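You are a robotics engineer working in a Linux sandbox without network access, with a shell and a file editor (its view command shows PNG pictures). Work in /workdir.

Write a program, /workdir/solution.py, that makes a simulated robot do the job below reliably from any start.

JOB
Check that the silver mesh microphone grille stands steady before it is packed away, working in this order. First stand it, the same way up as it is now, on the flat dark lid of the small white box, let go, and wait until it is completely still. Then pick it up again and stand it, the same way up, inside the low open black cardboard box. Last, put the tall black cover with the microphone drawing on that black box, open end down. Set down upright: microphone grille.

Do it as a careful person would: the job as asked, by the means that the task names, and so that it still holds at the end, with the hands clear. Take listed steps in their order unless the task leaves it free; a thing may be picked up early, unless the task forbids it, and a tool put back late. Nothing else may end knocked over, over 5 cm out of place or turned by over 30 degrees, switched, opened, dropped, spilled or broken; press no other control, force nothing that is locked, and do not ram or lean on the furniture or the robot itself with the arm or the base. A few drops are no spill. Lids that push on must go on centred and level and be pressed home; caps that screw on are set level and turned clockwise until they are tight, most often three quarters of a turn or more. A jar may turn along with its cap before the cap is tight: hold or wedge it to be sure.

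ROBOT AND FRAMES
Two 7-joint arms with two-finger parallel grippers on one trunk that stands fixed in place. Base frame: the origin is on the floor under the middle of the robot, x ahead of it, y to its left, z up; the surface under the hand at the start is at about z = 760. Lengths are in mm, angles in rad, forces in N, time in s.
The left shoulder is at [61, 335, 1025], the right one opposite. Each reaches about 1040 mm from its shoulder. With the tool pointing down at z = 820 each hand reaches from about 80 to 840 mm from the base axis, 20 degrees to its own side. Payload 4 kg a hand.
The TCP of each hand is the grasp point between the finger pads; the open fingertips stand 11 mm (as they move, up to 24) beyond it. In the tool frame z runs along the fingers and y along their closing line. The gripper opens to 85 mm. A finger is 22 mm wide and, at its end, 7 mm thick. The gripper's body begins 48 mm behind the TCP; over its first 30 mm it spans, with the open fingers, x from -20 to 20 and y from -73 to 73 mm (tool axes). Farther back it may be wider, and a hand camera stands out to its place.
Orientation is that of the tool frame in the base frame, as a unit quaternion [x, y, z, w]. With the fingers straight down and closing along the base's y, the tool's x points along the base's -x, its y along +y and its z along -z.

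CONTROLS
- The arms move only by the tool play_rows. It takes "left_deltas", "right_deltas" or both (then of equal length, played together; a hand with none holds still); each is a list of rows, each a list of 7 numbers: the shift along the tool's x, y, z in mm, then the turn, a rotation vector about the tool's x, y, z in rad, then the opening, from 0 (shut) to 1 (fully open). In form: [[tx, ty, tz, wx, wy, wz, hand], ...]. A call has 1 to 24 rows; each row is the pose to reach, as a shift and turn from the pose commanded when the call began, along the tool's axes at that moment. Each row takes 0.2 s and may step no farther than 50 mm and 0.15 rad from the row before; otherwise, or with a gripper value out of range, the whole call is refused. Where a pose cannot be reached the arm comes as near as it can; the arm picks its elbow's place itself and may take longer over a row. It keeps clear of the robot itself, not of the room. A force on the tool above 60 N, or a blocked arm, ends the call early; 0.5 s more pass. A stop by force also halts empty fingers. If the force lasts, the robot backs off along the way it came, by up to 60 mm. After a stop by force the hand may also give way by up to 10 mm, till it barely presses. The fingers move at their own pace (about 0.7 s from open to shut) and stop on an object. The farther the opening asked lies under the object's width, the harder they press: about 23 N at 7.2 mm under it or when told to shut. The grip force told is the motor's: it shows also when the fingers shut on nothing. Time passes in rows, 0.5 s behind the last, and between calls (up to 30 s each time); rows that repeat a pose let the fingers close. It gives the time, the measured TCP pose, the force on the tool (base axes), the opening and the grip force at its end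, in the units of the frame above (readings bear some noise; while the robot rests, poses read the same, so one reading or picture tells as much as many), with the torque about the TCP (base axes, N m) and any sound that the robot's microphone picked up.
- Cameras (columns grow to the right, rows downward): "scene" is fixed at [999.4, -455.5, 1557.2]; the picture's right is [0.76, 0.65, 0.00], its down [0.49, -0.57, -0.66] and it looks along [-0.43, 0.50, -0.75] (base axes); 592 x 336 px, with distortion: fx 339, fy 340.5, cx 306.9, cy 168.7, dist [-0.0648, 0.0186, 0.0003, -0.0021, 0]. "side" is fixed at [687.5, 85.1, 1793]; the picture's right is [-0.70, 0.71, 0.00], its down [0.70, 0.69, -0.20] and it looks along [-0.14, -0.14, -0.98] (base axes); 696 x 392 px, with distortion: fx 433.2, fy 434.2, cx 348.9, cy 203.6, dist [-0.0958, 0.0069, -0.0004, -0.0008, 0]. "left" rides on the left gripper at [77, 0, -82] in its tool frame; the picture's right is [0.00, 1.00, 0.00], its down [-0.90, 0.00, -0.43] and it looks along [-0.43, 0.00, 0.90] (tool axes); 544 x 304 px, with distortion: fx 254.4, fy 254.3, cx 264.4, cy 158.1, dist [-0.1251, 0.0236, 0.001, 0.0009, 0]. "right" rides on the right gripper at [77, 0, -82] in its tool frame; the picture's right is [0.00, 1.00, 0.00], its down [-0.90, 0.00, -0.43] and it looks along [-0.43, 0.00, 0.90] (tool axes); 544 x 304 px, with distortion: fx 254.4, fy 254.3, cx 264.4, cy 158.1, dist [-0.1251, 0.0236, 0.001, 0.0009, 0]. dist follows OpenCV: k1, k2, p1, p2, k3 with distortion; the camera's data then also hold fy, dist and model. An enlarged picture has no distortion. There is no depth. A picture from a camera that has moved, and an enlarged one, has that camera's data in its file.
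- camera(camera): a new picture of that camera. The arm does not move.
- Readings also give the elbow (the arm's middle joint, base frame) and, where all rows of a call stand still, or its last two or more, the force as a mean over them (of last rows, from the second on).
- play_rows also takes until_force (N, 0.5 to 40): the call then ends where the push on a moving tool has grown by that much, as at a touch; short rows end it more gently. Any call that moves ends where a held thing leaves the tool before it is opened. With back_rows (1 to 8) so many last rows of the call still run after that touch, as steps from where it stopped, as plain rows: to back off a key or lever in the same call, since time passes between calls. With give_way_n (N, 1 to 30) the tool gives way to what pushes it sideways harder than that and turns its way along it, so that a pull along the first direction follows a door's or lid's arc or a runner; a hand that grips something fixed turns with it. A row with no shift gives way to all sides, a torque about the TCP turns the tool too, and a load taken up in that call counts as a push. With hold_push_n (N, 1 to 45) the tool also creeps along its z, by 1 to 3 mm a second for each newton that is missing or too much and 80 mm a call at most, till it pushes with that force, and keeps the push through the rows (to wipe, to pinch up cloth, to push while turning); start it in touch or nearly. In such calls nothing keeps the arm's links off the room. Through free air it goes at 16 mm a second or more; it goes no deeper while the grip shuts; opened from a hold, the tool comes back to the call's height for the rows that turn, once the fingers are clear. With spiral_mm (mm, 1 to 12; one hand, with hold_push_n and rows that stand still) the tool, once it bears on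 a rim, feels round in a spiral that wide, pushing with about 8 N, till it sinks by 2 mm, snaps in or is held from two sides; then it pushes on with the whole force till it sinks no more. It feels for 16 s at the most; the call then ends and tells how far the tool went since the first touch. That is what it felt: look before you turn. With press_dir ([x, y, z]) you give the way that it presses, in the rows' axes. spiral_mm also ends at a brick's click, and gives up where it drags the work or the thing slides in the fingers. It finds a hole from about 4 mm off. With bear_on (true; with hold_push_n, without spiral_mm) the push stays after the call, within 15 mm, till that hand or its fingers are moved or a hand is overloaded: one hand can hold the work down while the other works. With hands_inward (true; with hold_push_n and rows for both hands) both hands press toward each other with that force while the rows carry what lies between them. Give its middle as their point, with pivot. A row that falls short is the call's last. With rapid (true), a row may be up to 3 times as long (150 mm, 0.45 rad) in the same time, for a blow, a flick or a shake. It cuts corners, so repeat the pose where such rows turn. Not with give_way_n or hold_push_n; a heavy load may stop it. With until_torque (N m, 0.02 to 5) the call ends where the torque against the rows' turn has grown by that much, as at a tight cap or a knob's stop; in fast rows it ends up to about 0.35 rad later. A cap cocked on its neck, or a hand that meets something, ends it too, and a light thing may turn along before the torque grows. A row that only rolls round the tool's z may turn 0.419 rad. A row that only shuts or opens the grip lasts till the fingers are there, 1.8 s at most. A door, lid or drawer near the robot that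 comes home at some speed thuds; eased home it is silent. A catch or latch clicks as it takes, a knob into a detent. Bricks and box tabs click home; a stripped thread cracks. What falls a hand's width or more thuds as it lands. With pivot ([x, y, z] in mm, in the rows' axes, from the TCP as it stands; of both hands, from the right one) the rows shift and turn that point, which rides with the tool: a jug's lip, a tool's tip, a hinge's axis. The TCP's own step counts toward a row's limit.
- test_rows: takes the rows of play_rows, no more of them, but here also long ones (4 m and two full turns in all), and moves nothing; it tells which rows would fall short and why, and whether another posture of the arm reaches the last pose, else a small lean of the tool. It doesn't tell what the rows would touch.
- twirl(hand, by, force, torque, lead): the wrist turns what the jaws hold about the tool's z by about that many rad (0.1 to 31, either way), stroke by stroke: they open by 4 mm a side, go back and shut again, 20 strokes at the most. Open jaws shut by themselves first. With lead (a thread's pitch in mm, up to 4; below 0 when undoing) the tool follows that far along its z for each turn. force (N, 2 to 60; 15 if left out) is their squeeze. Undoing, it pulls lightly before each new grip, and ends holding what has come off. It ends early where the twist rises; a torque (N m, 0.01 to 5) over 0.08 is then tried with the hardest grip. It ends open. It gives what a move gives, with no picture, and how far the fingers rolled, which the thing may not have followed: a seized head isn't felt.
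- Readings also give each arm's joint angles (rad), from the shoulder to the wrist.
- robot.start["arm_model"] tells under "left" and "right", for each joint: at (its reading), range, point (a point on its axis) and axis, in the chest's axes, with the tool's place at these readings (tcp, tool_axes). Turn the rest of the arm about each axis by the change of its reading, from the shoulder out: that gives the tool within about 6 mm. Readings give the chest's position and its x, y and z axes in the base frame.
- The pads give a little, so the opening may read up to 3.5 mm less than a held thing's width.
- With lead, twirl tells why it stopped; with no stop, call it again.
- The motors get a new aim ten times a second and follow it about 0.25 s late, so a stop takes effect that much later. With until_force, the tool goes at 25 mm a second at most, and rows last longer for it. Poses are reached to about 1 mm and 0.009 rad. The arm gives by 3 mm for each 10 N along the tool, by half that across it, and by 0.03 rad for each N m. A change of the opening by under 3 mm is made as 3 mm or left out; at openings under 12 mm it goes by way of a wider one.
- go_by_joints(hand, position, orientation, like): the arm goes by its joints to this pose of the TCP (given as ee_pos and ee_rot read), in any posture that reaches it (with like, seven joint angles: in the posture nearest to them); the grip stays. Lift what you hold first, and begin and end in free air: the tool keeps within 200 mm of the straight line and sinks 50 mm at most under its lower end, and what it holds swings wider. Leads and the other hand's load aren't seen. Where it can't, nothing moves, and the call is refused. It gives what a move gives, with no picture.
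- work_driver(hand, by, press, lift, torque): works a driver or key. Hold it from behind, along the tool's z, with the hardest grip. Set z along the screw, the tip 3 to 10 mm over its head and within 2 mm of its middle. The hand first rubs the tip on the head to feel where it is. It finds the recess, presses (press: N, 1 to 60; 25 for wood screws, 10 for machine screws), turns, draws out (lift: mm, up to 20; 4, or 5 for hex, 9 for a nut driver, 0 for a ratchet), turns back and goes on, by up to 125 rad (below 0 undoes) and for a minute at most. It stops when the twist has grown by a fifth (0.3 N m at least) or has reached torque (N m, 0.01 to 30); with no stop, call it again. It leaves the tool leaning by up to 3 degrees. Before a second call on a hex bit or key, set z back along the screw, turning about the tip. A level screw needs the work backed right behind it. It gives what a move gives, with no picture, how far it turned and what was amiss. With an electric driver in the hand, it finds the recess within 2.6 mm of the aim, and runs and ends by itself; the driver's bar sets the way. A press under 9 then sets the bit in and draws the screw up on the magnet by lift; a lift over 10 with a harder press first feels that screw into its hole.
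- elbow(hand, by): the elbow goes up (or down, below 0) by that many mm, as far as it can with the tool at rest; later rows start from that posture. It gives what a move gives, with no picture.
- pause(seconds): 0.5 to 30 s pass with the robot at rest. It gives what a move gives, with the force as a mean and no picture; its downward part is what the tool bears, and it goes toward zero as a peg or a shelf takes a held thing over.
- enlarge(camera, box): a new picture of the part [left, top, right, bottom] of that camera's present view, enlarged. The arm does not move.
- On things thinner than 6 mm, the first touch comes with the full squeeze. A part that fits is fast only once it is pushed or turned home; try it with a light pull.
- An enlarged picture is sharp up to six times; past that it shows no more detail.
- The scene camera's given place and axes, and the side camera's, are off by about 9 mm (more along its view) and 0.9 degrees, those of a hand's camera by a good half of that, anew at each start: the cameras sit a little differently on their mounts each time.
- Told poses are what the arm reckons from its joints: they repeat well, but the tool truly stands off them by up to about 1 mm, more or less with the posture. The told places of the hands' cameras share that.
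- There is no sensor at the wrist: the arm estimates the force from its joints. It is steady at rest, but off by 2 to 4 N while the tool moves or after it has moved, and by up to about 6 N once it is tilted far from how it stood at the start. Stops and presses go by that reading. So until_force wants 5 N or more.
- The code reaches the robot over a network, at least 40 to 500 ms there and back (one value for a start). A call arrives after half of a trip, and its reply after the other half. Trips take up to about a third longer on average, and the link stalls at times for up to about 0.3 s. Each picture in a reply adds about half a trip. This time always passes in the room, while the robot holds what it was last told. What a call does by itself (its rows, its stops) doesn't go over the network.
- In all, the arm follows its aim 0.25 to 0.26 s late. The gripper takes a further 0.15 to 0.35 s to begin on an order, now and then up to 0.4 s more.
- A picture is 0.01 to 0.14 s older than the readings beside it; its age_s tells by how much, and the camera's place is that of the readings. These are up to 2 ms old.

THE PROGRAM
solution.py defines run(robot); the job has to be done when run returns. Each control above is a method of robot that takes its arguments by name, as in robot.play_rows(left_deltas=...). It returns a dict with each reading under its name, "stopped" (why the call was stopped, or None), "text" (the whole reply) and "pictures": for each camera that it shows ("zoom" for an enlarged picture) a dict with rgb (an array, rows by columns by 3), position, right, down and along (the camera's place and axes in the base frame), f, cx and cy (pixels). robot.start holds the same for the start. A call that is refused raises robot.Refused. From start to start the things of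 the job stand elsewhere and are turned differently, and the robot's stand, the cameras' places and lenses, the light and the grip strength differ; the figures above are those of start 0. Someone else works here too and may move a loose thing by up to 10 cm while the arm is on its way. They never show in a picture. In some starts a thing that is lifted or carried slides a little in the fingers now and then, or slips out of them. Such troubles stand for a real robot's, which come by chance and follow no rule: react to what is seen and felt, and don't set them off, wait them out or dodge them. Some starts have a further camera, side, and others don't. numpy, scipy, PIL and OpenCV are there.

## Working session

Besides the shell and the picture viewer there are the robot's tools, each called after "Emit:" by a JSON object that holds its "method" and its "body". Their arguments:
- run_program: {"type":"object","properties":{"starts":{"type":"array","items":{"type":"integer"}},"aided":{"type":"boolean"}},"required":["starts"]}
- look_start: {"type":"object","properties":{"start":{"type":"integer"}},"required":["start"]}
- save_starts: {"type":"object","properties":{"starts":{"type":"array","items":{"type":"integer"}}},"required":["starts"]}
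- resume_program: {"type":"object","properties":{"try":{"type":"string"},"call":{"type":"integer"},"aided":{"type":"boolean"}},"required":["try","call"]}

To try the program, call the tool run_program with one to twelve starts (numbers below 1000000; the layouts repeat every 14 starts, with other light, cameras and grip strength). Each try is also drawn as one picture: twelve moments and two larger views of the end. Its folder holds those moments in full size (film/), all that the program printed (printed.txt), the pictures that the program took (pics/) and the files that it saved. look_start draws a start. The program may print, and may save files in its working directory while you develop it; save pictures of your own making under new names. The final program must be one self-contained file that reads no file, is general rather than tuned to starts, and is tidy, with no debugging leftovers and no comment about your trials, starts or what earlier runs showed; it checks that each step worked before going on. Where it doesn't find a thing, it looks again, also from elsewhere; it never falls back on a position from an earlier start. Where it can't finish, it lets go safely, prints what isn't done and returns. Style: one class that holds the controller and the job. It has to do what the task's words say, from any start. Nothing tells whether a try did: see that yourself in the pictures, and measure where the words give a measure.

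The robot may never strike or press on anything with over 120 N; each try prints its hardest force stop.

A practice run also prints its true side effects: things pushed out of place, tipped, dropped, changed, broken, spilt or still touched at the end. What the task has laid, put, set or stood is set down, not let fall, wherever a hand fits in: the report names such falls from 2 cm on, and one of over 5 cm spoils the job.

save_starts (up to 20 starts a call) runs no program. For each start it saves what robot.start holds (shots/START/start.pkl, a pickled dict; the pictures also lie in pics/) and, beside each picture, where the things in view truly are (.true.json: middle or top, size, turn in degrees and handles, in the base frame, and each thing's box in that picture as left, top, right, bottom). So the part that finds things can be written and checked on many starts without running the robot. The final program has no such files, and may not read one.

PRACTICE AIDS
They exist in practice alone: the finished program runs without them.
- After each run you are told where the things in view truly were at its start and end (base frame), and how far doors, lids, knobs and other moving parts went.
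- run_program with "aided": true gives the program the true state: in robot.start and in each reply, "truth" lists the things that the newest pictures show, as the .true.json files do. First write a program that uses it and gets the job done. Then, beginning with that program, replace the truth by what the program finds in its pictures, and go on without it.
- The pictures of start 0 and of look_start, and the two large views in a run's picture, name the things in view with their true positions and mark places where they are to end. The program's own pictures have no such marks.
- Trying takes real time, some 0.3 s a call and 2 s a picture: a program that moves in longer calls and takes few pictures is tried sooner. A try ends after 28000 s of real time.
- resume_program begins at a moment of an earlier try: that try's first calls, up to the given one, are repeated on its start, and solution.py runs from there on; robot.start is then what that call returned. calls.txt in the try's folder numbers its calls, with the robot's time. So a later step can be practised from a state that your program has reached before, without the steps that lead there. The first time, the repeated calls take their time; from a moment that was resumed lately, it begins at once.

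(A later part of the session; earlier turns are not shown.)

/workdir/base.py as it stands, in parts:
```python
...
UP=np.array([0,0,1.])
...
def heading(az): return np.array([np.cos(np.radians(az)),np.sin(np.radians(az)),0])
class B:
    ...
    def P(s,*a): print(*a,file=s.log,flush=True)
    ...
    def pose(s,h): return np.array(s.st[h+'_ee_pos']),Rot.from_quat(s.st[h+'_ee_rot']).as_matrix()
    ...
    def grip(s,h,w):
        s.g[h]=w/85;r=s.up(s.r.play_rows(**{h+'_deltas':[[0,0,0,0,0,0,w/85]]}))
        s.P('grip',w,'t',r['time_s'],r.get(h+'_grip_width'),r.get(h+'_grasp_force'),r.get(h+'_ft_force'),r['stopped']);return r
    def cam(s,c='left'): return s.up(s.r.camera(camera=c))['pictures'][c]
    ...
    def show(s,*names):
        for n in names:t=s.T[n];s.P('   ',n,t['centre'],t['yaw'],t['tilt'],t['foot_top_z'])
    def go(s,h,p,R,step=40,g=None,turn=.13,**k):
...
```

```bash
cd /workdir; ls; echo ------; cat base.py; echo ------; cat aided2.py
```

```text
aided2.py
base.py
cal.py
kin.py
lib.py
mont.py
pics
runs
shots
solution.py
start0
v
------
import numpy as np
from scipy.spatial.transform import Rotation as Rot
np.set_printoptions(precision=1,suppress=True,linewidth=150)
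UP=np.array([0,0,1.])
def attitude(az,tilt):
    a,t=np.radians([az,tilt]);ca,sa,ct,st=np.cos(a),np.sin(a),np.cos(t),np.sin(t)
    x=np.array([ct*ca,ct*sa,st]);z=np.array([st*ca,st*sa,-ct])
    return np.column_stack([x,np.cross(z,x),z])
def heading(az): return np.array([np.cos(np.radians(az)),np.sin(np.radians(az)),0])
class B:
    def __init__(s,robot):
        s.r=robot;s.st=dict(robot.start);s.g={h:min(1,s.st[h+'_grip_width']/85) for h in('left','right')}
        s.T={};s.up(robot.start);s.log=open('log.txt','w')
    def P(s,*a): print(*a,file=s.log,flush=True)
    def up(s,r):
        s.st.update(r)
        for t in r.get('truth',[]):
            if 'centre' in t:s.T[t['name']]=t
        return r
    def pose(s,h): return np.array(s.st[h+'_ee_pos']),Rot.from_quat(s.st[h+'_ee_rot']).as_matrix()
    def angles(s,h):
        R=s.pose(h)[1];az=np.degrees(np.arctan2(R[0,1],-R[1,1]))
        az=(az+250)%360-250
        return az,np.degrees(np.arctan2(R[2,0],-R[2,2]))
    def rows(s,h,poses):
        p0,R0=s.pose(h)
        return [[float(x) for x in (*(R0.T@(p-p0)),*Rot.from_matrix(R0.T@attitude(a,t)).as_rotvec(),s.g[h])] for p,a,t in poses]
    def move(s,h,p,az=None,tilt=None,step=40,g=None,**k):
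        if g is not None:s.g[h]=g/85
        p=np.array(p,float);p0=s.pose(h)[0];a0,t0=s.angles(h)
        az=a0 if az is None else az;tilt=t0 if tilt is None else tilt
        n=int(max(1,np.ceil(np.linalg.norm(p-p0)/step),np.ceil(np.hypot(az-a0,tilt-t0)/7)))
        way=[(p0+(p-p0)*f,a0+(az-a0)*f,t0+(tilt-t0)*f) for f in np.arange(1,n+1)/n]
        for i in range(0,n,20):
            r=s.up(s.r.play_rows(**{h+'_deltas':s.rows(h,way[i:i+20])},**k))
            if r['stopped']:break
        extra=[l for l in r['text'].split('\n') if not l.startswith(('left_','right_','time','chest','truth','stopped')) and 'joints allow' not in l]
        s.P(h,'t',r['time_s'],p,round(az),round(tilt),'err',s.pose(h)[0]-p,np.array(s.angles(h))-(az,tilt),r['stopped'],'F',r.get(h+'_ft_force'),'w',r.get(h+'_grip_width'),r.get(h+'_grasp_force'),'q',np.array(r.get(h+'_joint angles')),'el',np.array(r[h+'_elbow']).round(),extra)
        return r
    def grip(s,h,w):
        s.g[h]=w/85;r=s.up(s.r.play_rows(**{h+'_deltas':[[0,0,0,0,0,0,w/85]]}))
        s.P('grip',w,'t',r['time_s'],r.get(h+'_grip_width'),r.get(h+'_grasp_force'),r.get(h+'_ft_force'),r['stopped']);return r
    def cam(s,c='left'): return s.up(s.r.camera(camera=c))['pictures'][c]
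    def zoom(s,c,P,half,p=None):
        p=p or s.cam(c);d=np.array(P)-p['position']
        u=p['cx']+p['f']*d@p['right']/(d@p['along']);v=p['cy']+p['f']*d@p['down']/(d@p['along'])
        H,W=p['rgb'].shape[:2];hw=half*W/H
        u=np.clip(u,hw,W-hw);v=np.clip(v,half,H-half)
        return s.up(s.r.enlarge(camera=c,box=[int(u-hw),int(v-half),int(u+hw),int(v+half)]))['pictures']['zoom']
    def show(s,*names):
        for n in names:t=s.T[n];s.P('   ',n,t['centre'],t['yaw'],t['tilt'],t['foot_top_z'])
    def go(s,h,p,R,step=40,g=None,turn=.13,**k):
        if g is not None:s.g[h]=g/85
        p=np.array(p,float);p0,R0=s.pose(h);w=Rot.from_matrix(R0.T@R).as_rotvec()
        n=int(max(1,np.ceil(np.linalg.norm(p-p0)/step),np.ceil(np.linalg.norm(w)/turn)))
        way=[(p0+(p-p0)*f,R0@Rot.from_rotvec(w*f).as_matrix()) for f in np.arange(1,n+1)/n]
        for i in range(0,n,20):
            p0,R0=s.pose(h)
            r=s.up(s.r.play_rows(**{h+'_deltas':[[float(x) for x in (*(R0.T@(a-p0)),*Rot.from_matrix(R0.T@M).as_rotvec(),s.g[h])] for a,M in way[i:i+20]]},**k))
            if r['stopped']:break
        s.rep(h,r,p,R);return r
    def rep(s,h,r,p,R):
        extra=[l for l in r['text'].split('\n') if not l.startswith(('left_','right_','time','chest','truth','stopped')) and 'joints allow' not in l]
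        s.P(h[0],r['time_s'],np.round(p),'e',s.pose(h)[0]-p,round(np.degrees(Rot.from_matrix(s.pose(h)[1]@R.T).magnitude()),1),r['stopped'] or '','F',r.get(h+'_ft_force'),'w',r.get(h+'_grip_width'),'q',np.array(r.get(h+'_joint angles')),'el',round(r[h+'_elbow'][2]),extra or '')
    def joints(s,h,p,R,like):
        try:r=s.up(s.r.go_by_joints(hand=h,position=[float(x) for x in p],orientation=Rot.from_matrix(R).as_quat().tolist(),like=like));s.P('J');s.rep(h,r,p,R)
        except s.r.Refused as e:s.P('REFUSED',e);s.go(h,p,R)
------
G,C,W,X='microphone grille','microphone box lid','cable box lid','microphone box'
LIKE=[0.3,0.6,0,1.7,0,0,0]
S=np.array([61,335,1025.])
def strain(p,R):
    w=p-309.5*R[:,2];d=np.linalg.norm(w-S);u=(w-S)/d
    a=(420.8**2-314.4**2+d*d)/(2*d);n=UP-u*u[2];n/=np.linalg.norm(n)
    e=S+a*u+n*np.sqrt(max(0,420.8**2-a*a));bend=np.degrees(np.arccos((w-e)@R[:,2]/np.linalg.norm(w-e)))
    return max(0,d-715)+max(0,340-d)+max(0,bend-100)*3
def run(robot):
    b=B(robot);L='left';A=attitude
    c=lambda n:np.array(b.T[n]['centre'])
    def mark(n,*t):
        b.P('#',n,'tcp',b.pose(L)[0]);b.show(*t)
    b.go('right',[420,-400,1330],A(-200,-45))
    for p,az,t in(([420,150,1090],-110,20),([380,20,1080],-55,35),([330,130,1070],15,30),([600,40,1040],-25,52)):
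        b.go(L,p,A(az,t));b.cam()
    t=55;azb=b.T[X]['yaw']+90;x=c(X);x[2]=810;w=c(W);w[2]=811
    b.go(L,w+UP*150-heading(azb)*130,A(azb+15,58));b.cam()
    b.go(L,x+UP*130-heading(azb)*70,A(azb,t));p=b.cam();b.zoom(L,(x+w)/2,85,p)
    b.go(L,[600,40,1020],A(-30,t))
    g=c(G);g[2]=760;best=None
    for az in range(-140,31,10):
        z=A(az,t)[:,2];p=g+24*UP-8.7*z
        cl=1e9;Rc=Rot.from_euler('z',b.T[C]['yaw'],degrees=True).as_matrix()
        for pt in[(0,y,zz) for zz,w in((20,42),(-20,50),(-50,70),(-80,70),(-120,45),(-170,45)) for y in(-w,0,w)]:
            q=Rc.T@(p+A(az,t)@pt-c(C));cl=min(cl,np.linalg.norm(np.maximum(np.abs(q[:2])-(35.5,61),0)))
        cost=abs(az-azb)+5*(strain(p,A(az,t))+strain(p+UP*170-30*heading(az),A(az,t)))+max(0,40-cl)*10
        if best is None or cost<best[0]:best=cost,az,p
    _,az,p=best;b.P('az',az,_);R=A(az,t)
    b.joints(L,p-30*heading(az)+UP*170,R,LIKE);b.grip(L,70)
    b.cam();mark('hover',G)
    g=c(G);g[2]=760;p=g+24*UP-8.7*R[:,2]
    b.go(L,p-20*heading(az)+UP*70,R);b.zoom(L,g+UP*40,60);mark('near',G)
    g=c(G);g[2]=760;p=g+24*UP-8.7*R[:,2]
    b.go(L,p,R,step=20);b.cam();mark('at',G)
    b.grip(L,0);b.zoom(L,g+UP*45,80);mark('shut',G)
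    b.go(L,p+UP*30,R,step=15);b.cam();mark('up30',G)
    if b.st['left_grip_width']<20:return
    b.go(L,p+UP*150,R);b.cam();mark('up150',G)
    if b.st['left_grip_width']<20:return
    w=c(W);w[2]=811;R=A(azb,t);p=w+24*UP-8.7*R[:,2]
    b.go(L,p+UP*100-heading(azb)*60,R);b.cam();mark('over',G,W)
    if b.st['left_grip_width']<20:return
    w=c(W);w[2]=811;p=w+24*UP-8.7*R[:,2]
    b.go(L,p+UP*20,R);b.zoom(L,w+UP*65,80);mark('over20',G,W)
    p=b.pose(L)[0]+w+27.5*UP-c(G)
    b.go(L,p,R,step=8);b.grip(L,66)
    b.go(L,p+UP*70-heading(azb)*30,R,step=20);b.r.pause(seconds=2);b.zoom(L,w+UP*45,60);mark('stood',G,W)
    g=c(G);g[2]=811
    off=UP*47.5+heading(azb)*1-R@[-11,0,23.7]
    b.go(L,g+off+UP*10,R,step=20,g=48);b.go(L,g+off,R,step=20);b.grip(L,0);b.zoom(L,g+UP*55,70);mark('collar',G)
    b.go(L,g+off+UP*10,R,step=10);b.cam();mark('up',G,X)
    if b.st['left_grip_width']<20:return
    x=c(X)-heading(azb)*15;x[2]=764
    b.go(L,x+off+UP*57,R,step=20);b.zoom(L,x+UP*105,70);mark('overbox',G,X)
    if b.st['left_grip_width']<20:return
    b.go(L,x+off+UP*10,R,step=15);b.cam();mark('in',G,X)
    p=b.pose(L)[0]+x+27.5*UP-c(G)
    b.go(L,p,R,step=10);b.cam();mark('down',G,X);b.grip(L,38);b.cam();mark('open',G,X)
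    b.go(L,p+UP*20,R,step=10)
    x=c(X);x[2]=810
    b.go(L,x+UP*120-heading(azb)*70,R,step=20,g=85);b.zoom(L,x,75);mark('boxed',G,X)
    b.go(L,[600,30,1020],R);b.cam()
    k=c(C);k[2]=886;off=lambda az:-heading(az)*60+A(az,t)[:,2]*26
    a0=(b.T[C]['yaw']+90+180)%180-180
    opts=[(strain(k+off(a),A(a,t))+strain(k+off(a)+UP*100,A(a,t)),abs(a-azb),a) for a in(a0,a0+180)];b.P(opts)
    az=min(opts)[2];R=A(az,t)
    b.joints(L,k+off(az)+UP*110-heading(az)*20,R,LIKE);b.cam();mark('cover',C)
    k=c(C);k[2]=886;az+=(b.T[C]['yaw']+90-az+90)%180-90;R=A(az,t)
    b.go(L,k+off(az)+UP*45,R);b.cam();mark('cover45',C)
    if np.linalg.norm((c(C)-k)[:2])>4:return
    b.go(L,k+off(az),R,step=15);b.cam();mark('cover0',C);b.grip(L,0);b.cam();mark('shut',C)
    b.go(L,k+off(az)+UP*20,R,step=10);b.cam();mark('up20',C)
    if b.st['left_grip_width']<20:return
    b.go(L,k+off(az)+UP*110,R);b.cam();mark('up110',C)
    if b.st['left_grip_width']<20:return
    x=c(X);x[2]=810
    b.go(L,x+UP*170-heading(azb)*190-heading(azb+90)*30,A(azb-28,t),step=30);p=b.cam();b.zoom(L,x,60,p);mark('peek',C,X)
    if b.st['left_grip_width']<20:return
    x=c(X);x[2]=810;azb=b.T[X]['yaw']+90;R=A(azb,t)
    b.go(L,x+UP*170-heading(azb)*150,R,step=30)
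    b.go(L,x+UP*146+off(azb),R,step=30);b.cam();mark('hover',C,X)
    if b.st['left_grip_width']<20:return
    Fb=Rot.from_euler('z',azb,degrees=True).as_matrix()
    p0,R0=b.pose(L);hold=R0.T@Fb;org=R0.T@(c(C)-63*UP-p0)
    corner=np.array([-56,-31,0.])
    def put(shift,lean,**k):
        M=Fb@Rot.from_rotvec(np.radians([5*lean,-3*lean,0])).as_matrix()
        o=x+Fb@(corner+shift)-M@corner;Rt=M@hold.T
        r=b.go(L,o-Rt@org,Rt,**k);b.cam();mark(str(shift),C,X);return r
    put([-2.5,-2.5,6],1,step=10)
    put([-2.5,-2.5,-3],1,step=3)
    put([1.5,1.5,-3],1,step=1.5)
    put([1,1,-4],0,step=1.5,turn=.015)
    r=put([0,0,-25],0,step=4,until_force=6)
    if not r['stopped']:put([0,0,-50],0,step=4,until_force=6)
    b.grip(L,85)
    b.go(L,b.pose(L)[0]+UP*70-heading(azb)*50,R);b.cam();mark('end',C,X)
```

```bash
cd /workdir; cat lib.py; echo ------; cat kin.py; echo ------; cat cal.py; echo -----; cat mont.py; ls runs; ls runs/006_start2 runs/006_start2/pics
```

```text
import numpy as np,cv2,pickle,json,glob
from mont import mont
def start(s): return pickle.load(open(f'/workdir/shots/{s}/start.pkl','rb'))
def loadpic(path):
    p=json.load(open(path.replace('.png','.json')))
    p={k:(np.array(v) if isinstance(v,list) else v) for k,v in p.items()}
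    p['rgb']=cv2.imread(path)[:,:,::-1].copy();return p
def KD(p):
    return np.array([[p['f'],0,p['cx']],[0,p.get('fy',p['f']),p['cy']],[0,0,1.]]),np.array(p.get('dist',np.zeros(5)),float)
def Rm(p): return np.array([p['right'],p['down'],p['along']])
def proj(p,P):
    K,D=KD(p);c=(np.atleast_2d(np.array(P,float))-p['position'])@Rm(p).T
    return cv2.projectPoints(c,np.zeros(3),np.zeros(3),K,D)[0][:,0]
def ray(p,uv):
    K,D=KD(p);n=cv2.undistortPoints(np.array(uv,float).reshape(-1,1,2),K,D)[:,0]
    d=np.c_[n,np.ones(len(n))]@Rm(p);return d/np.linalg.norm(d,axis=1)[:,None]
def atz(p,uv,z):
    d=ray(p,uv);return p['position']+d*((z-p['position'][2])/d[:,2])[:,None]
def tri(obs):
    A=np.zeros((3,3));b=np.zeros(3)
    for p,uv in obs:
        d=ray(p,uv)[0];M=np.eye(3)-np.outer(d,d);A+=M;b+=M@p['position']
    X=np.linalg.solve(A,b)
    return X.round(1),[np.round(proj(p,X)[0]-uv,1).tolist() for p,uv in obs]
def gam(i,g=0.6): return (255*(i/255.)**g).astype(np.uint8)
def grid(i,s=2,step=50):
    o=cv2.resize(i,None,fx=s,fy=s,interpolation=cv2.INTER_CUBIC)
    for x in range(0,i.shape[1],step):
        cv2.putText(o,str(x),(int(x*s),10),0,0.35,(255,255,0),1)
        for y in range(0,i.shape[0],step): cv2.drawMarker(o,(int(x*s),int(y*s)),(255,255,0),cv2.MARKER_CROSS,5)
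    for y in range(0,i.shape[0],step): cv2.putText(o,str(y),(0,int(y*s)),0,0.35,(255,255,0),1)
    return o
------
import numpy as np
from scipy.spatial.transform import Rotation as Rot
def attitude(az,tilt):
    a,t=np.radians([az,tilt]);ca,sa,ct,st=np.cos(a),np.sin(a),np.cos(t),np.sin(t)
    x=np.array([ct*ca,ct*sa,st]);z=np.array([st*ca,st*sa,-ct])
    return np.column_stack([x,np.cross(z,x),z])
def rod(axis,a):
    x,y,z=axis;K=np.array([[0,-z,y],[z,0,-x],[-y,x,0]])
    return np.eye(3)+np.sin(a)*K+(1-np.cos(a))*K@K
class Arm:
    def __init__(s,start,hand):
        m=start['arm_model'][hand];C=np.array(start['chest axes']).T;c=np.array(start['chest position'])
        s.q0=np.array(m['at']);s.lim=np.array(m['range']);s.pt=np.array(m['point'])@C.T+c
        s.ax=np.array(m['axis'])@C.T;s.ax/=np.linalg.norm(s.ax,axis=1)[:,None]
        s.tcp=C@np.array(m['tcp'])+c;s.R=C@np.array(m['tool_axes']).T
    def fk(s,q):
        R=np.eye(3);t=np.zeros(3);P=[];A=[]
        for i in range(7):
            p=R@s.pt[i]+t;a=R@s.ax[i];P.append(p);A.append(a)
            Q=rod(a,q[i]-s.q0[i]);R=Q@R;t=Q@(t-p)+p
        return R@s.tcp+t,R@s.R,np.array(P),np.array(A)
    def ik(s,p,R,q,n=100):
        q=np.array(q,float)
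        for k in range(n):
            x,M,P,A=s.fk(q)
            e=np.r_[(p-x)/300,Rot.from_matrix(R@M.T).as_rotvec()]
            if np.linalg.norm(e)<1e-3:return q,True
            J=np.vstack([np.cross(A,x-P).T/300,A.T])
            d=J.T@np.linalg.solve(J@J.T+1e-3*np.eye(6),e)
            q=np.clip(q+d*min(1,0.3/np.abs(d).max()),s.lim[:,0]+.03,s.lim[:,1]-.03)
        return q,False
------
from lib import *
from scipy.spatial.transform import Rotation as Rot
from scipy.optimize import least_squares
import itertools
def feats(p):
    g=cv2.cvtColor(gam(p['rgb'],.6),cv2.COLOR_RGB2GRAY)
    k,d=cv2.SIFT_create(contrastThreshold=0.015,enable_precise_upscale=True).detectAndCompute(g,None)
    K,D=KD(p);n=cv2.undistortPoints(np.array([a.pt for a in k]).reshape(-1,1,2),K,D)[:,0]
    return np.c_[n,np.ones(len(n))],np.sqrt(d/d.sum(1,keepdims=True))
def fix(p,x):
    q=dict(p);M=Rm(p);q['position']=p['position']+x[:3]@M
    q['right'],q['down'],q['along']=Rot.from_rotvec(x[3:]).as_matrix().T@M;return q
def calib(P,verbose=True):
    F=[feats(p) for p in P];prs=[]
    for i,j in itertools.combinations(range(len(P)),2):
        if np.linalg.norm(P[i]['position']-P[j]['position'])<15:continue
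        m=[a for a,b in cv2.BFMatcher().knnMatch(F[i][1],F[j][1],k=2) if a.distance<.8*b.distance]
        if len(m)>5:prs.append((i,j,F[i][0][[a.queryIdx for a in m]],F[j][0][[a.trainIdx for a in m]]))
    def res(x):
        Q=[fix(p,x) for p in P];o=[]
        for i,j,a,b in prs:
            a=a@Rm(Q[i]);b=b@Rm(Q[j]);t=Q[j]['position']-Q[i]['position']
            ta,tb=np.cross(t,a),np.cross(t,b)
            o.append(254*(ta*b).sum(1)/np.sqrt((ta**2).sum(1)+(tb**2).sum(1)))
        return np.concatenate(o)
    x=np.zeros(6)
    for s in(4,1.5,.5,.25):
        k=np.abs(res(x))<4*s
        r=least_squares(lambda x:np.r_[res(x)[k],x[:3]/5*s,x[3:]/.01*s],x,loss='cauchy',f_scale=s,x_scale=[1,1,1,.003,.003,.003]);x=r.x
    if verbose:print(x[:3],np.degrees(x[3:]),k.sum(),len(k),np.median(np.abs(res(x)[k])),np.sqrt(np.diag(np.linalg.inv(r.jac.T@r.jac)))*.25*np.array([1,1,1,57,57,57]))
    return x
if __name__=='__main__':
    np.set_printoptions(precision=2,suppress=True,linewidth=150)
    f=sorted(glob.glob('runs/003_start0/pics/*.png'))
    L=[loadpic(x) for x in f if 'left' in x];Z=[loadpic(x) for x in f if 'zoom' in x and int(x.split('/')[-1][:3]) in(6,9,18,21,26)]
    calib(L);x=calib(L+Z);np.save('v/x3.npy',x)
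-----
import cv2,numpy as np,pickle,sys
def mont(ims,cols,path,scale=1):
    h=max(i.shape[0] for i in ims);w=max(i.shape[1] for i in ims)
    rows=(len(ims)+cols-1)//cols
    M=np.zeros((rows*h,cols*w,3),np.uint8)
    for k,i in enumerate(ims):
        r,c=divmod(k,cols);M[r*h:r*h+i.shape[0],c*w:c*w+i.shape[1]]=i
    if scale!=1:M=cv2.resize(M,None,fx=scale,fy=scale,interpolation=cv2.INTER_CUBIC)
    cv2.imwrite(path,M[:,:,::-1])
if __name__=='__main__':
    for cam in('scene','right','left'):
        ims=[pickle.load(open(f'shots/{s}/start.pkl','rb'))['pictures'][cam]['rgb'] for s in range(14)]
        mont(ims,3,f'v/all_{cam}.png')
002_start3
002_start7
003_start0
004_start0
005_start0
006_start1
006_start2
006_start4
006_start8
007_start2
runs/006_start2:
calls.txt
film
film.png
log.txt
pics
printed.txt
solution.py

runs/006_start2/pics:
000_left.json
000_left.png
000_right.json
000_right.png
000_scene.json
000_scene.png
000_side.json
000_side.png
004_left.json
004_left.png
006_left.json
006_left.png
009_left.json
009_left.png
011_left.json
011_left.png
014_left.json
014_left.png
017_left.json
017_left.png
018_zoom.json
018_zoom.png
023_left.json
023_left.png
025_left.json
025_left.png
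026_zoom.json
026_zoom.png
028_left.json
028_left.png
031_left.json
031_left.png
032_zoom.json
032_zoom.png
034_left.json
034_left.png
036_left.json
036_left.png
039_left.json
039_left.png
041_left.json
041_left.png
042_zoom.json
042_zoom.png
048_left.json
048_left.png
049_zoom.json
049_zoom.png
054_left.json
054_left.png
055_zoom.json
055_zoom.png
057_left.json
057_left.png
059_left.json
059_left.png
060_zoom.json
060_zoom.png
063_left.json
063_left.png
065_left.json
065_left.png
067_left.json
067_left.png
071_left.json
071_left.png
072_zoom.json
072_zoom.png
074_left.json
074_left.png
077_left.json
077_left.png
079_left.json
079_left.png
081_left.json
081_left.png
084_left.json
084_left.png
086_left.json
086_left.png
088_left.json
088_left.png
091_left.json
091_left.png
092_zoom.json
092_zoom.png
095_left.json
095_left.png
098_left.json
098_left.png
100_left.json
100_left.png
102_left.json
102_left.png
105_left.json
105_left.png
107_left.json
107_left.png
110_left.json
110_left.png
```

```bash
cd /workdir; cat runs/006_start2/calls.txt | cut -c1-110 | sed -n 60,115p; tail -45 runs/006_start2/log.txt | cut -c1-200
```

```text
60 72.4 s camera
61 72.7 s enlarge
62 74.8 s play_rows
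63 74.9 s camera
64 78.6 s go_by_joints
65 78.7 s camera
66 79.8 s play_rows
67 80.0 s camera
68 81.5 s play_rows
69 81.6 s camera
70 83.6 s play_rows
71 83.8 s camera
72 84.9 s play_rows
73 85.0 s camera
74 86.4 s play_rows
75 86.5 s camera
76 89.3 s play_rows
77 89.4 s camera
78 89.6 s enlarge
79 91.3 s play_rows
80 93.5 s play_rows
81 93.6 s camera
82 95.8 s play_rows
83 96.0 s camera
84 97.6 s play_rows
85 97.8 s camera
86 99.3 s play_rows
87 99.4 s camera
88 101.9 s play_rows
89 102.0 s camera
90 103.6 s play_rows
91 103.7 s camera
92 105.2 s play_rows
93 106.4 s play_rows
94 106.6 s camera
# cover0 tcp [460.3 -83.1 870.7]
    microphone box lid [496.0, -96.0, 823.0] 71.0 0 [760.0, 886.0]
grip 0 t 83.6 63.1 26.7 [-1.1, 0.5, 3.0] None
# shut tcp [460.6 -83.6 872.5]
    microphone box lid [499.0, -97.0, 823.0] 71.0 0 [760.0, 886.0]
l 84.9 [459. -83. 891.] e [ 0.1 -0.  -1.4] 0.2  F [0.1, -0.2, -1.2] w 62.9 q [ 0.5  0.9 -0.9  2.1 -1.1 -1.3  0.7] el 1302 
# up20 tcp [459.5 -83.4 889.7]
    microphone box lid [497.0, -97.0, 840.0] 71.0 0 [777.0, 903.0]
l 86.4 [459. -83. 981.] e [-0.   0.2  0.1] 0.2  F [0.4, -0.8, -0.4] w 62.9 q [ 0.4  0.7 -1.   2.  -1.3 -1.1  1. ] el 1362 
# up110 tcp [459.4 -83.2 981.2]
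    microphone box lid [498.0, -97.0, 932.0] 71.0 0 [869.0, 995.0]
l 89.3 [708.  58. 980.] e [-0.1  0.1 -0.9] 0.3  F [0.7, -0.7, -2.2] w 62.9 q [-0.3  0.8 -0.8  1.6 -0.6  0.2  1.4] el 1318 
# peek tcp [708.   58.2 979.1]
    microphone box lid [732.0, 25.0, 930.0] 37.0 0 [866.0, 994.0]
    microphone box [893.0, 5.0, 785.0] -115.0 0 [760.0, 810.0]
l 91.3 [757.  68. 980.] e [-0.5 -0.7  0.1] 0.3  F [0.0, 0.0, -1.0] w 62.9 q [ 0.   0.7 -0.5  1.6 -1.  -0.2  1.3] el 1349 
l 93.5 [858.  21. 941.] e [0.6 1.8 0. ] 0.3  F [-0.4, -0.1, -0.8] w 62.9 q [ 0.4  0.9  0.1  1.2 -1.1  0.1  1.1] el 1281 
# hover tcp [858.5  23.2 941.1]
    microphone box lid [895.0, 6.0, 892.0] 65.0 0 [828.0, 955.0]
    microphone box [893.0, 5.0, 785.0] -115.0 0 [760.0, 810.0]
l 95.8 [844.  15. 931.] e [ 0.6 -1.5  1. ] 0.4  F [0.1, 1.8, -1.5] w 62.9 q [ 0.2  0.9 -0.3  1.3 -1.  -0.2  1.3] el 1274 
# [-2.5, -2.5, 6] tcp [844.2  13.  932.1]
    microphone box lid [885.0, -2.0, 885.0] 65.0 6 [816.0, 954.0]
    microphone box [893.0, 5.0, 785.0] -115.0 0 [760.0, 810.0]
l 97.6 [844.  15. 922.] e [-0.4  1.3 -0.4] 0.4  F [-0.4, 1.1, -0.7] w 62.9 q [ 0.2  1.  -0.4  1.3 -0.9 -0.2  1.3] el 1269 
# [-2.5, -2.5, -3] tcp [843.2  15.8 921.7]
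    microphone box lid [883.0, 0.0, 875.0] 65.0 5 [806.0, 944.0]
    microphone box [893.0, 5.0, 785.0] -115.0 0 [760.0, 810.0]
l 99.3 [849.  16. 922.] e [-0.2 -1.1  0.1] 0.3  F [-0.6, 0.5, -0.5] w 62.9 q [ 0.2  1.  -0.4  1.3 -0.9 -0.2  1.3] el 1266 
# [1.5, 1.5, -3] tcp [848.7  15.4 922.2]
    microphone box lid [890.0, 1.0, 875.0] 65.0 6 [806.0, 945.0]
    microphone box [896.0, 7.0, 785.0] -115.0 0 [760.0, 810.0]
l 101.9 [858.  23. 918.] e [-0.1 -0.6  4.1] 0.5  F [-0.1, -2.1, 4.6] w 62.9 q [ 0.3  0.9 -0.   1.2 -1.2  0.1  1.2] el 1272 
# [1, 1, -4] tcp [857.7  22.1 922.2]
    microphone box lid [894.0, 4.0, 873.0] 65.0 0 [809.0, 936.0]
    microphone box [896.0, 7.0, 785.0] -115.0 0 [760.0, 810.0]
l 103.6 [856.  22. 897.] e [ 1.5 -0.6 25.1] 0.8 stopped in row 4 (left hand): the force on the tool changed by as much as was asked; the commanded pose now lies on the row's line, as far along as the 
# [0, 0, -25] tcp [858.   21.6 922.2]
    microphone box lid [895.0, 4.0, 873.0] 65.0 0 [809.0, 936.0]
    microphone box [896.0, 7.0, 785.0] -115.0 0 [760.0, 810.0]
grip 85 t 105.2 85.2 0.1 [0.0, -0.7, 0.1] None
l 106.4 [812.  44. 991.] e [ 0.1  1.  -0.5] 0.4  F [-0.8, 0.2, -0.4] w 85.2 q [ 0.3  0.7  0.   1.4 -1.1  0.1  1.2] el 1334 
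# end tcp [812.6  44.7 990.5]
    microphone box lid [873.0, -32.0, 836.0] 69.0 52 [766.0, 906.0]
    microphone box [902.0, 23.0, 785.0] -115.0 0 [760.0, 810.0]
```

View /workdir/runs/006_start2/film.png

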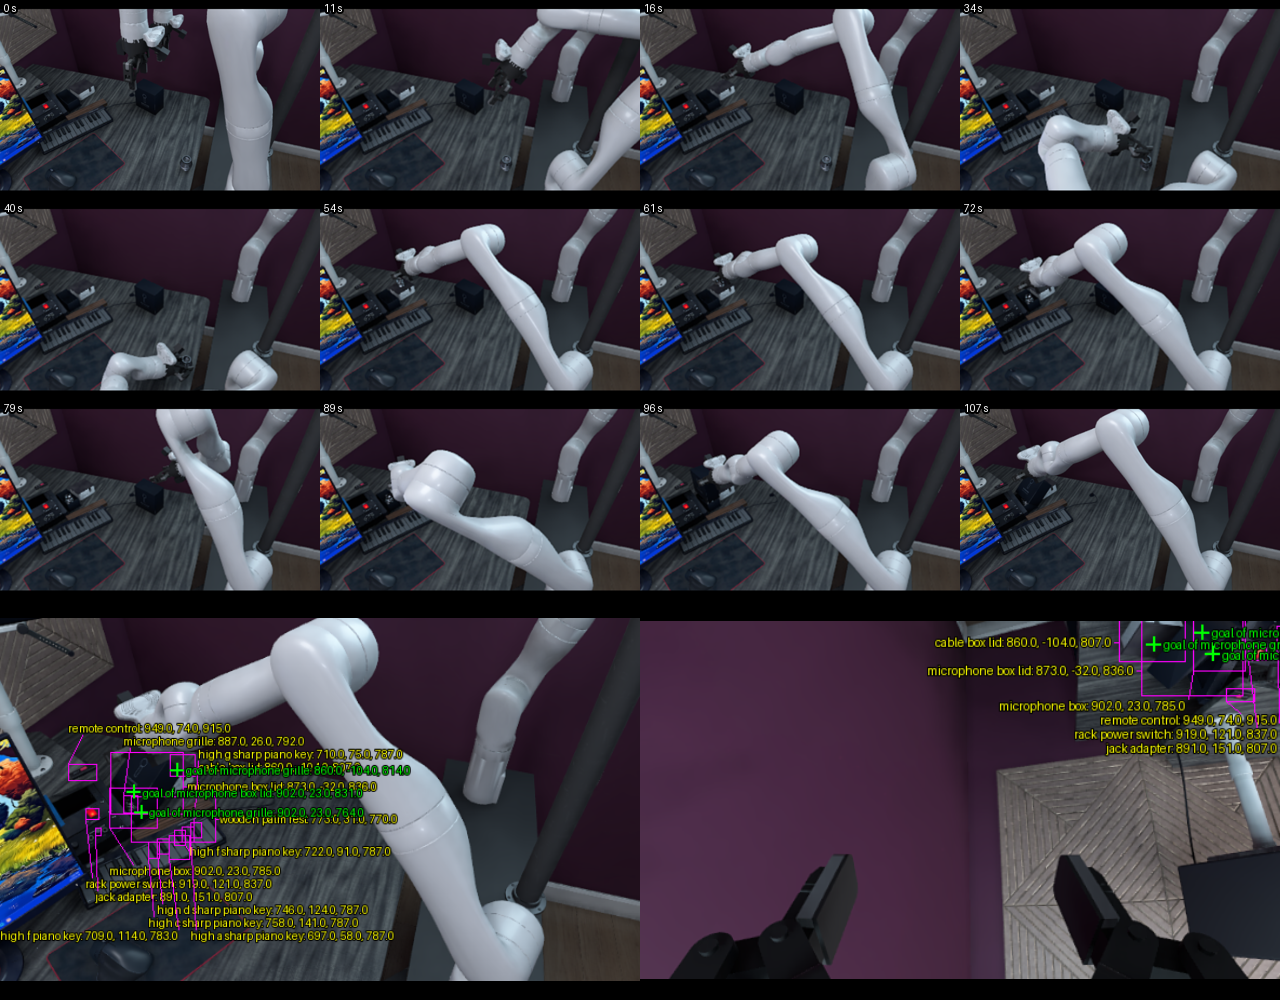

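```bash
cd /workdir; diff base.py runs/007_start2/solution.py | head -60; cat runs/007_start2/log.txt | cut -c1-160 | head -20
```

```text
67a68,76
> def run(robot):
>     b=B(robot);L='left';C='microphone box lid'
>     p,R=b.pose(L)
>     for w in (72,71,70,69.5,69,68.5,68,67):
>         b.grip(L,w);r=b.up(robot.pause(seconds=1));b.P('   ',r['left_grip_width'],r['left_grasp_force'])
>         b.up(robot.enlarge(camera=L,box=[40,40,500,300]))
>         b.go(L,p+UP*8,R,step=10);b.cam();b.show(C)
>         b.go(L,p,R,step=10)
>         b.grip(L,77)
grip 72 t 82.9 72.5 0.0 [-0.2, 0.9, 1.5] None
    72.5 0.0
l 85.6 [460. -83. 879.] e [-0.3  0.   0.4] 0.0  F [0.1, 0.3, 0.1] w 72.5 q [ 0.5  0.9 -0.8  2.1 -1.  -1.3  0.7] el 1293 
    microphone box lid [496.0, -96.0, 823.0] 71.0 0 [760.0, 886.0]
l 86.7 [460. -83. 871.] e [-0.1 -0.1  0. ] 0.0  F [-0.8, 0.6, 1.2] w 72.5 q [ 0.6  0.9 -0.8  2.1 -1.  -1.3  0.7] el 1287 
grip 77 t 87.7 77.3 0.1 [-0.7, 0.5, 1.2] None
grip 71 t 89.0 71.3 0.2 [-0.8, 0.6, 1.2] None
    71.3 0.2
l 91.7 [460. -83. 879.] e [ 0.4 -0.5 -0.1] 0.1  F [-0.2, 1.0, -0.3] w 71.3 q [ 0.5  0.9 -0.8  2.1 -1.  -1.3  0.7] el 1293 
    microphone box lid [496.0, -96.0, 823.0] 71.0 0 [760.0, 886.0]
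l 92.7 [460. -83. 871.] e [-0.6  0.4 -0.5] 0.2  F [-0.8, 0.2, 1.3] w 71.3 q [ 0.6  0.9 -0.8  2.1 -1.  -1.3  0.7] el 1285 
grip 77 t 94.0 77.3 0.2 [-0.3, 0.3, 0.7] None
grip 70 t 95.2 70.8 1.2 [-0.3, 0.2, 0.9] None
    70.8 1.4
l 97.9 [460. -83. 879.] e [ 1.5 -0.4  0.4] 0.3  F [-0.6, 0.3, -0.8] w 70.8 q [ 0.5  0.9 -0.9  2.1 -1.  -1.3  0.7] el 1292 
    microphone box lid [494.0, -95.0, 828.0] 71.0 5 [760.0, 896.0]
l 99.0 [460. -83. 871.] e [-0.4  0.1  0.1] 0.0  F [0.6, 0.3, 2.3] w 70.8 q [ 0.6  0.9 -0.8  2.1 -1.  -1.3  0.7] el 1286 
grip 77 t 100.1 76.8 0.0 [0.1, 0.2, 0.9] None
grip 69.5 t 101.3 70.8 2.0 [-0.2, 0.0, 0.8] None
    70.8 1.9
```

```bash
cd /workdir; cat > exp8.py <<'EOF'
def run(robot):
    b=B(robot);L='left';C='microphone box lid';X='microphone box';A=attitude;t=55
    c=lambda n:np.array(b.T[n]['centre'])
    def mark(n,*t):
        b.P('#',n,'tcp',b.pose(L)[0],b.st['left_grip_width'],b.st['left_grasp_force']);b.show(*t)
    off=lambda az:-heading(az)*60+A(az,t)[:,2]*26
    p,R=b.pose(L)
    b.grip(L,67.5);b.cam();mark('shut',C)
    b.go(L,p+UP*110,R,step=25);b.cam();mark('up',C)
    azb=-25;x=np.array([893,5,810.])
    b.go(L,x+UP*170-heading(azb)*190-heading(azb+90)*30,A(azb-35,t),step=30);b.cam();mark('peek',C,X)
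    x=c(X);x[2]=810;azb=b.T[X]['yaw']+90;R=A(azb,t)
    b.go(L,x+UP*170-heading(azb)*150,R,step=30)
    b.go(L,x+UP*146+off(azb),R,step=30);b.cam();mark('hover',C,X)
    Fb=Rot.from_euler('z',azb,degrees=True).as_matrix()
    p0,R0=b.pose(L);hold=R0.T@Fb;org=R0.T@(c(C)-63*UP-p0)
    corner=np.array([-56,-31,0.])
    def put(shift,lean,**k):
        M=Fb@Rot.from_rotvec(np.radians([5*lean,-3*lean,0])).as_matrix()
        o=x+Fb@(corner+shift)-M@corner;Rt=M@hold.T
        r=b.go(L,o-Rt@org,Rt,**k);b.cam();mark(str(shift),C,X);return r
    put([-2.5,-2.5,6],1,step=10)
    put([-2.5,-2.5,-3],1,step=3)
    put([1.5,1.5,-3],1,step=1.5)
    put([1,1,-4],0,step=1.5,turn=.015)
    r=put([0,0,-25],0,step=4,until_force=6)
    if not r['stopped']:put([0,0,-50],0,step=4,until_force=6)
    b.grip(L,85)
    b.go(L,b.pose(L)[0]+UP*70-heading(azb)*50,R);b.cam();mark('end',C,X)
EOF
cat base.py exp8.py > solution.py
```

```text
(no output)
```

Emit:
{"method": "resume_program", "body": {"try": "006_start2", "call": 69, "aided": true}}

```text
start 2: the program ran to its end; ended at 108 s after 24 calls; force stops 0; side effects: none; picture: runs/008_start2/film.png
truly, at the start (base frame, mm): microphone grille middle [247.0, 193.0, 787.0], turned 7.0 degrees; cable box lid middle [868.0, -88.0, 807.0], turned -112.0 degrees; microphone box top [893.0, 5.0, 764.0], turned -115.0 degrees; microphone box lid middle [496.0, -96.0, 823.0], turned 71.0 degrees; microphone box middle [893.0, 5.0, 785.0], turned -115.0 degrees; music keyboard cord middle [621.0, -87.0, 768.0]; top c piano key middle [662.0, 46.0, 783.0], turned to -0.0 degrees (shut 0.0, open 4.0); high b piano key middle [671.0, 63.0, 783.0], turned to -0.0 degrees (shut 0.0, open 4.0); high a sharp piano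 key middle [697.0, 58.0, 787.0], turned to -0.0 degrees (shut 0.0, open 4.0); high a piano key middle [681.0, 83.0, 783.0], turned to -0.0 degrees (shut 0.0, open 4.0); high g sharp piano key middle [710.0, 75.0, 787.0], turned to -0.0 degrees (shut 0.0, open 4.0); high g piano key middle [693.0, 100.0, 783.0], turned to -0.0 degrees (shut 0.0, open 4.0); sticky note middle [834.0, 301.0, 1002.0], turned -112.0 degrees; high f sharp piano key middle [722.0, 91.0, 787.0], turned to -0.0 degrees (shut 0.0, open 4.0); high f piano key middle [709.0, 114.0, 783.0], turned to -0.0 degrees (shut 0.0, open 4.0)
truly, at the end (base frame, mm): microphone grille middle [880.0, 9.0, 791.0], turned 116.0 degrees; cable box lid middle [868.0, -88.0, 807.0], turned -112.0 degrees; microphone box top [893.0, 4.0, 764.0], turned -115.0 degrees; microphone box lid middle [893.0, 4.0, 827.0], turned 65.0 degrees; microphone box middle [893.0, 4.0, 785.0], turned -115.0 degrees; remote mute button middle [947.0, 70.0, 921.0], slid to -0.0 (shut 0.0, open 1.0); remote control middle [949.0, 74.0, 915.0], turned -116.0 degrees; rack power switch middle [919.0, 121.0, 837.0], turned to 11.0 degrees (shut -11.0, open 11.0); wooden palm rest middle [773.0, 31.0, 770.0], turned -124.0 degrees; high f sharp piano key middle [722.0, 91.0, 787.0], turned to -0.0 degrees (shut 0.0, open 4.0); jack adapter middle [891.0, 151.0, 807.0], turned -115.0 degrees; high d sharp piano key middle [746.0, 124.0, 787.0], turned to -0.0 degrees (shut 0.0, open 4.0); high g sharp piano key middle [710.0, 75.0, 787.0], turned to -0.0 degrees (shut 0.0, open 4.0); high c sharp piano key middle [758.0, 141.0, 787.0], turned to -0.0 degrees (shut 0.0, open 4.0); high a sharp piano key middle [697.0, 58.0, 787.0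], turned to -0.0 degrees (shut 0.0, open 4.0); high f piano key middle [709.0, 114.0, 783.0], turned to -0.0 degrees (shut 0.0, open 4.0)
truly, parts that move: top c piano key turns from 0 (shut) to 4 (open) degrees: -0 at the start, -0 to -0 on the way, -0 at the end; high b piano key turns from 0 (shut) to 4 (open) degrees: -0 at the start, -0 to -0 on the way, -0 at the end; high a sharp piano key turns from 0 (shut) to 4 (open) degrees: -0 at the start, -0 to -0 on the way, -0 at the end; high a piano key turns from 0 (shut) to 4 (open) degrees: -0 at the start, -0 to -0 on the way, -0 at the end; high g sharp piano key turns from 0 (shut) to 4 (open) degrees: -0 at the start, -0 to -0 on the way, -0 at the end; high g piano key turns from 0 (shut) to 4 (open) degrees: -0 at the start, -0 to -0 on the way, -0 at the end; high f sharp piano key turns from 0 (shut) to 4 (open) degrees: -0 at the start, -0 to -0 on the way, -0 at the end; high f piano key turns from 0 (shut) to 4 (open) degrees: -0 at the start, -0 to -0 on the way, -0 at the end
```

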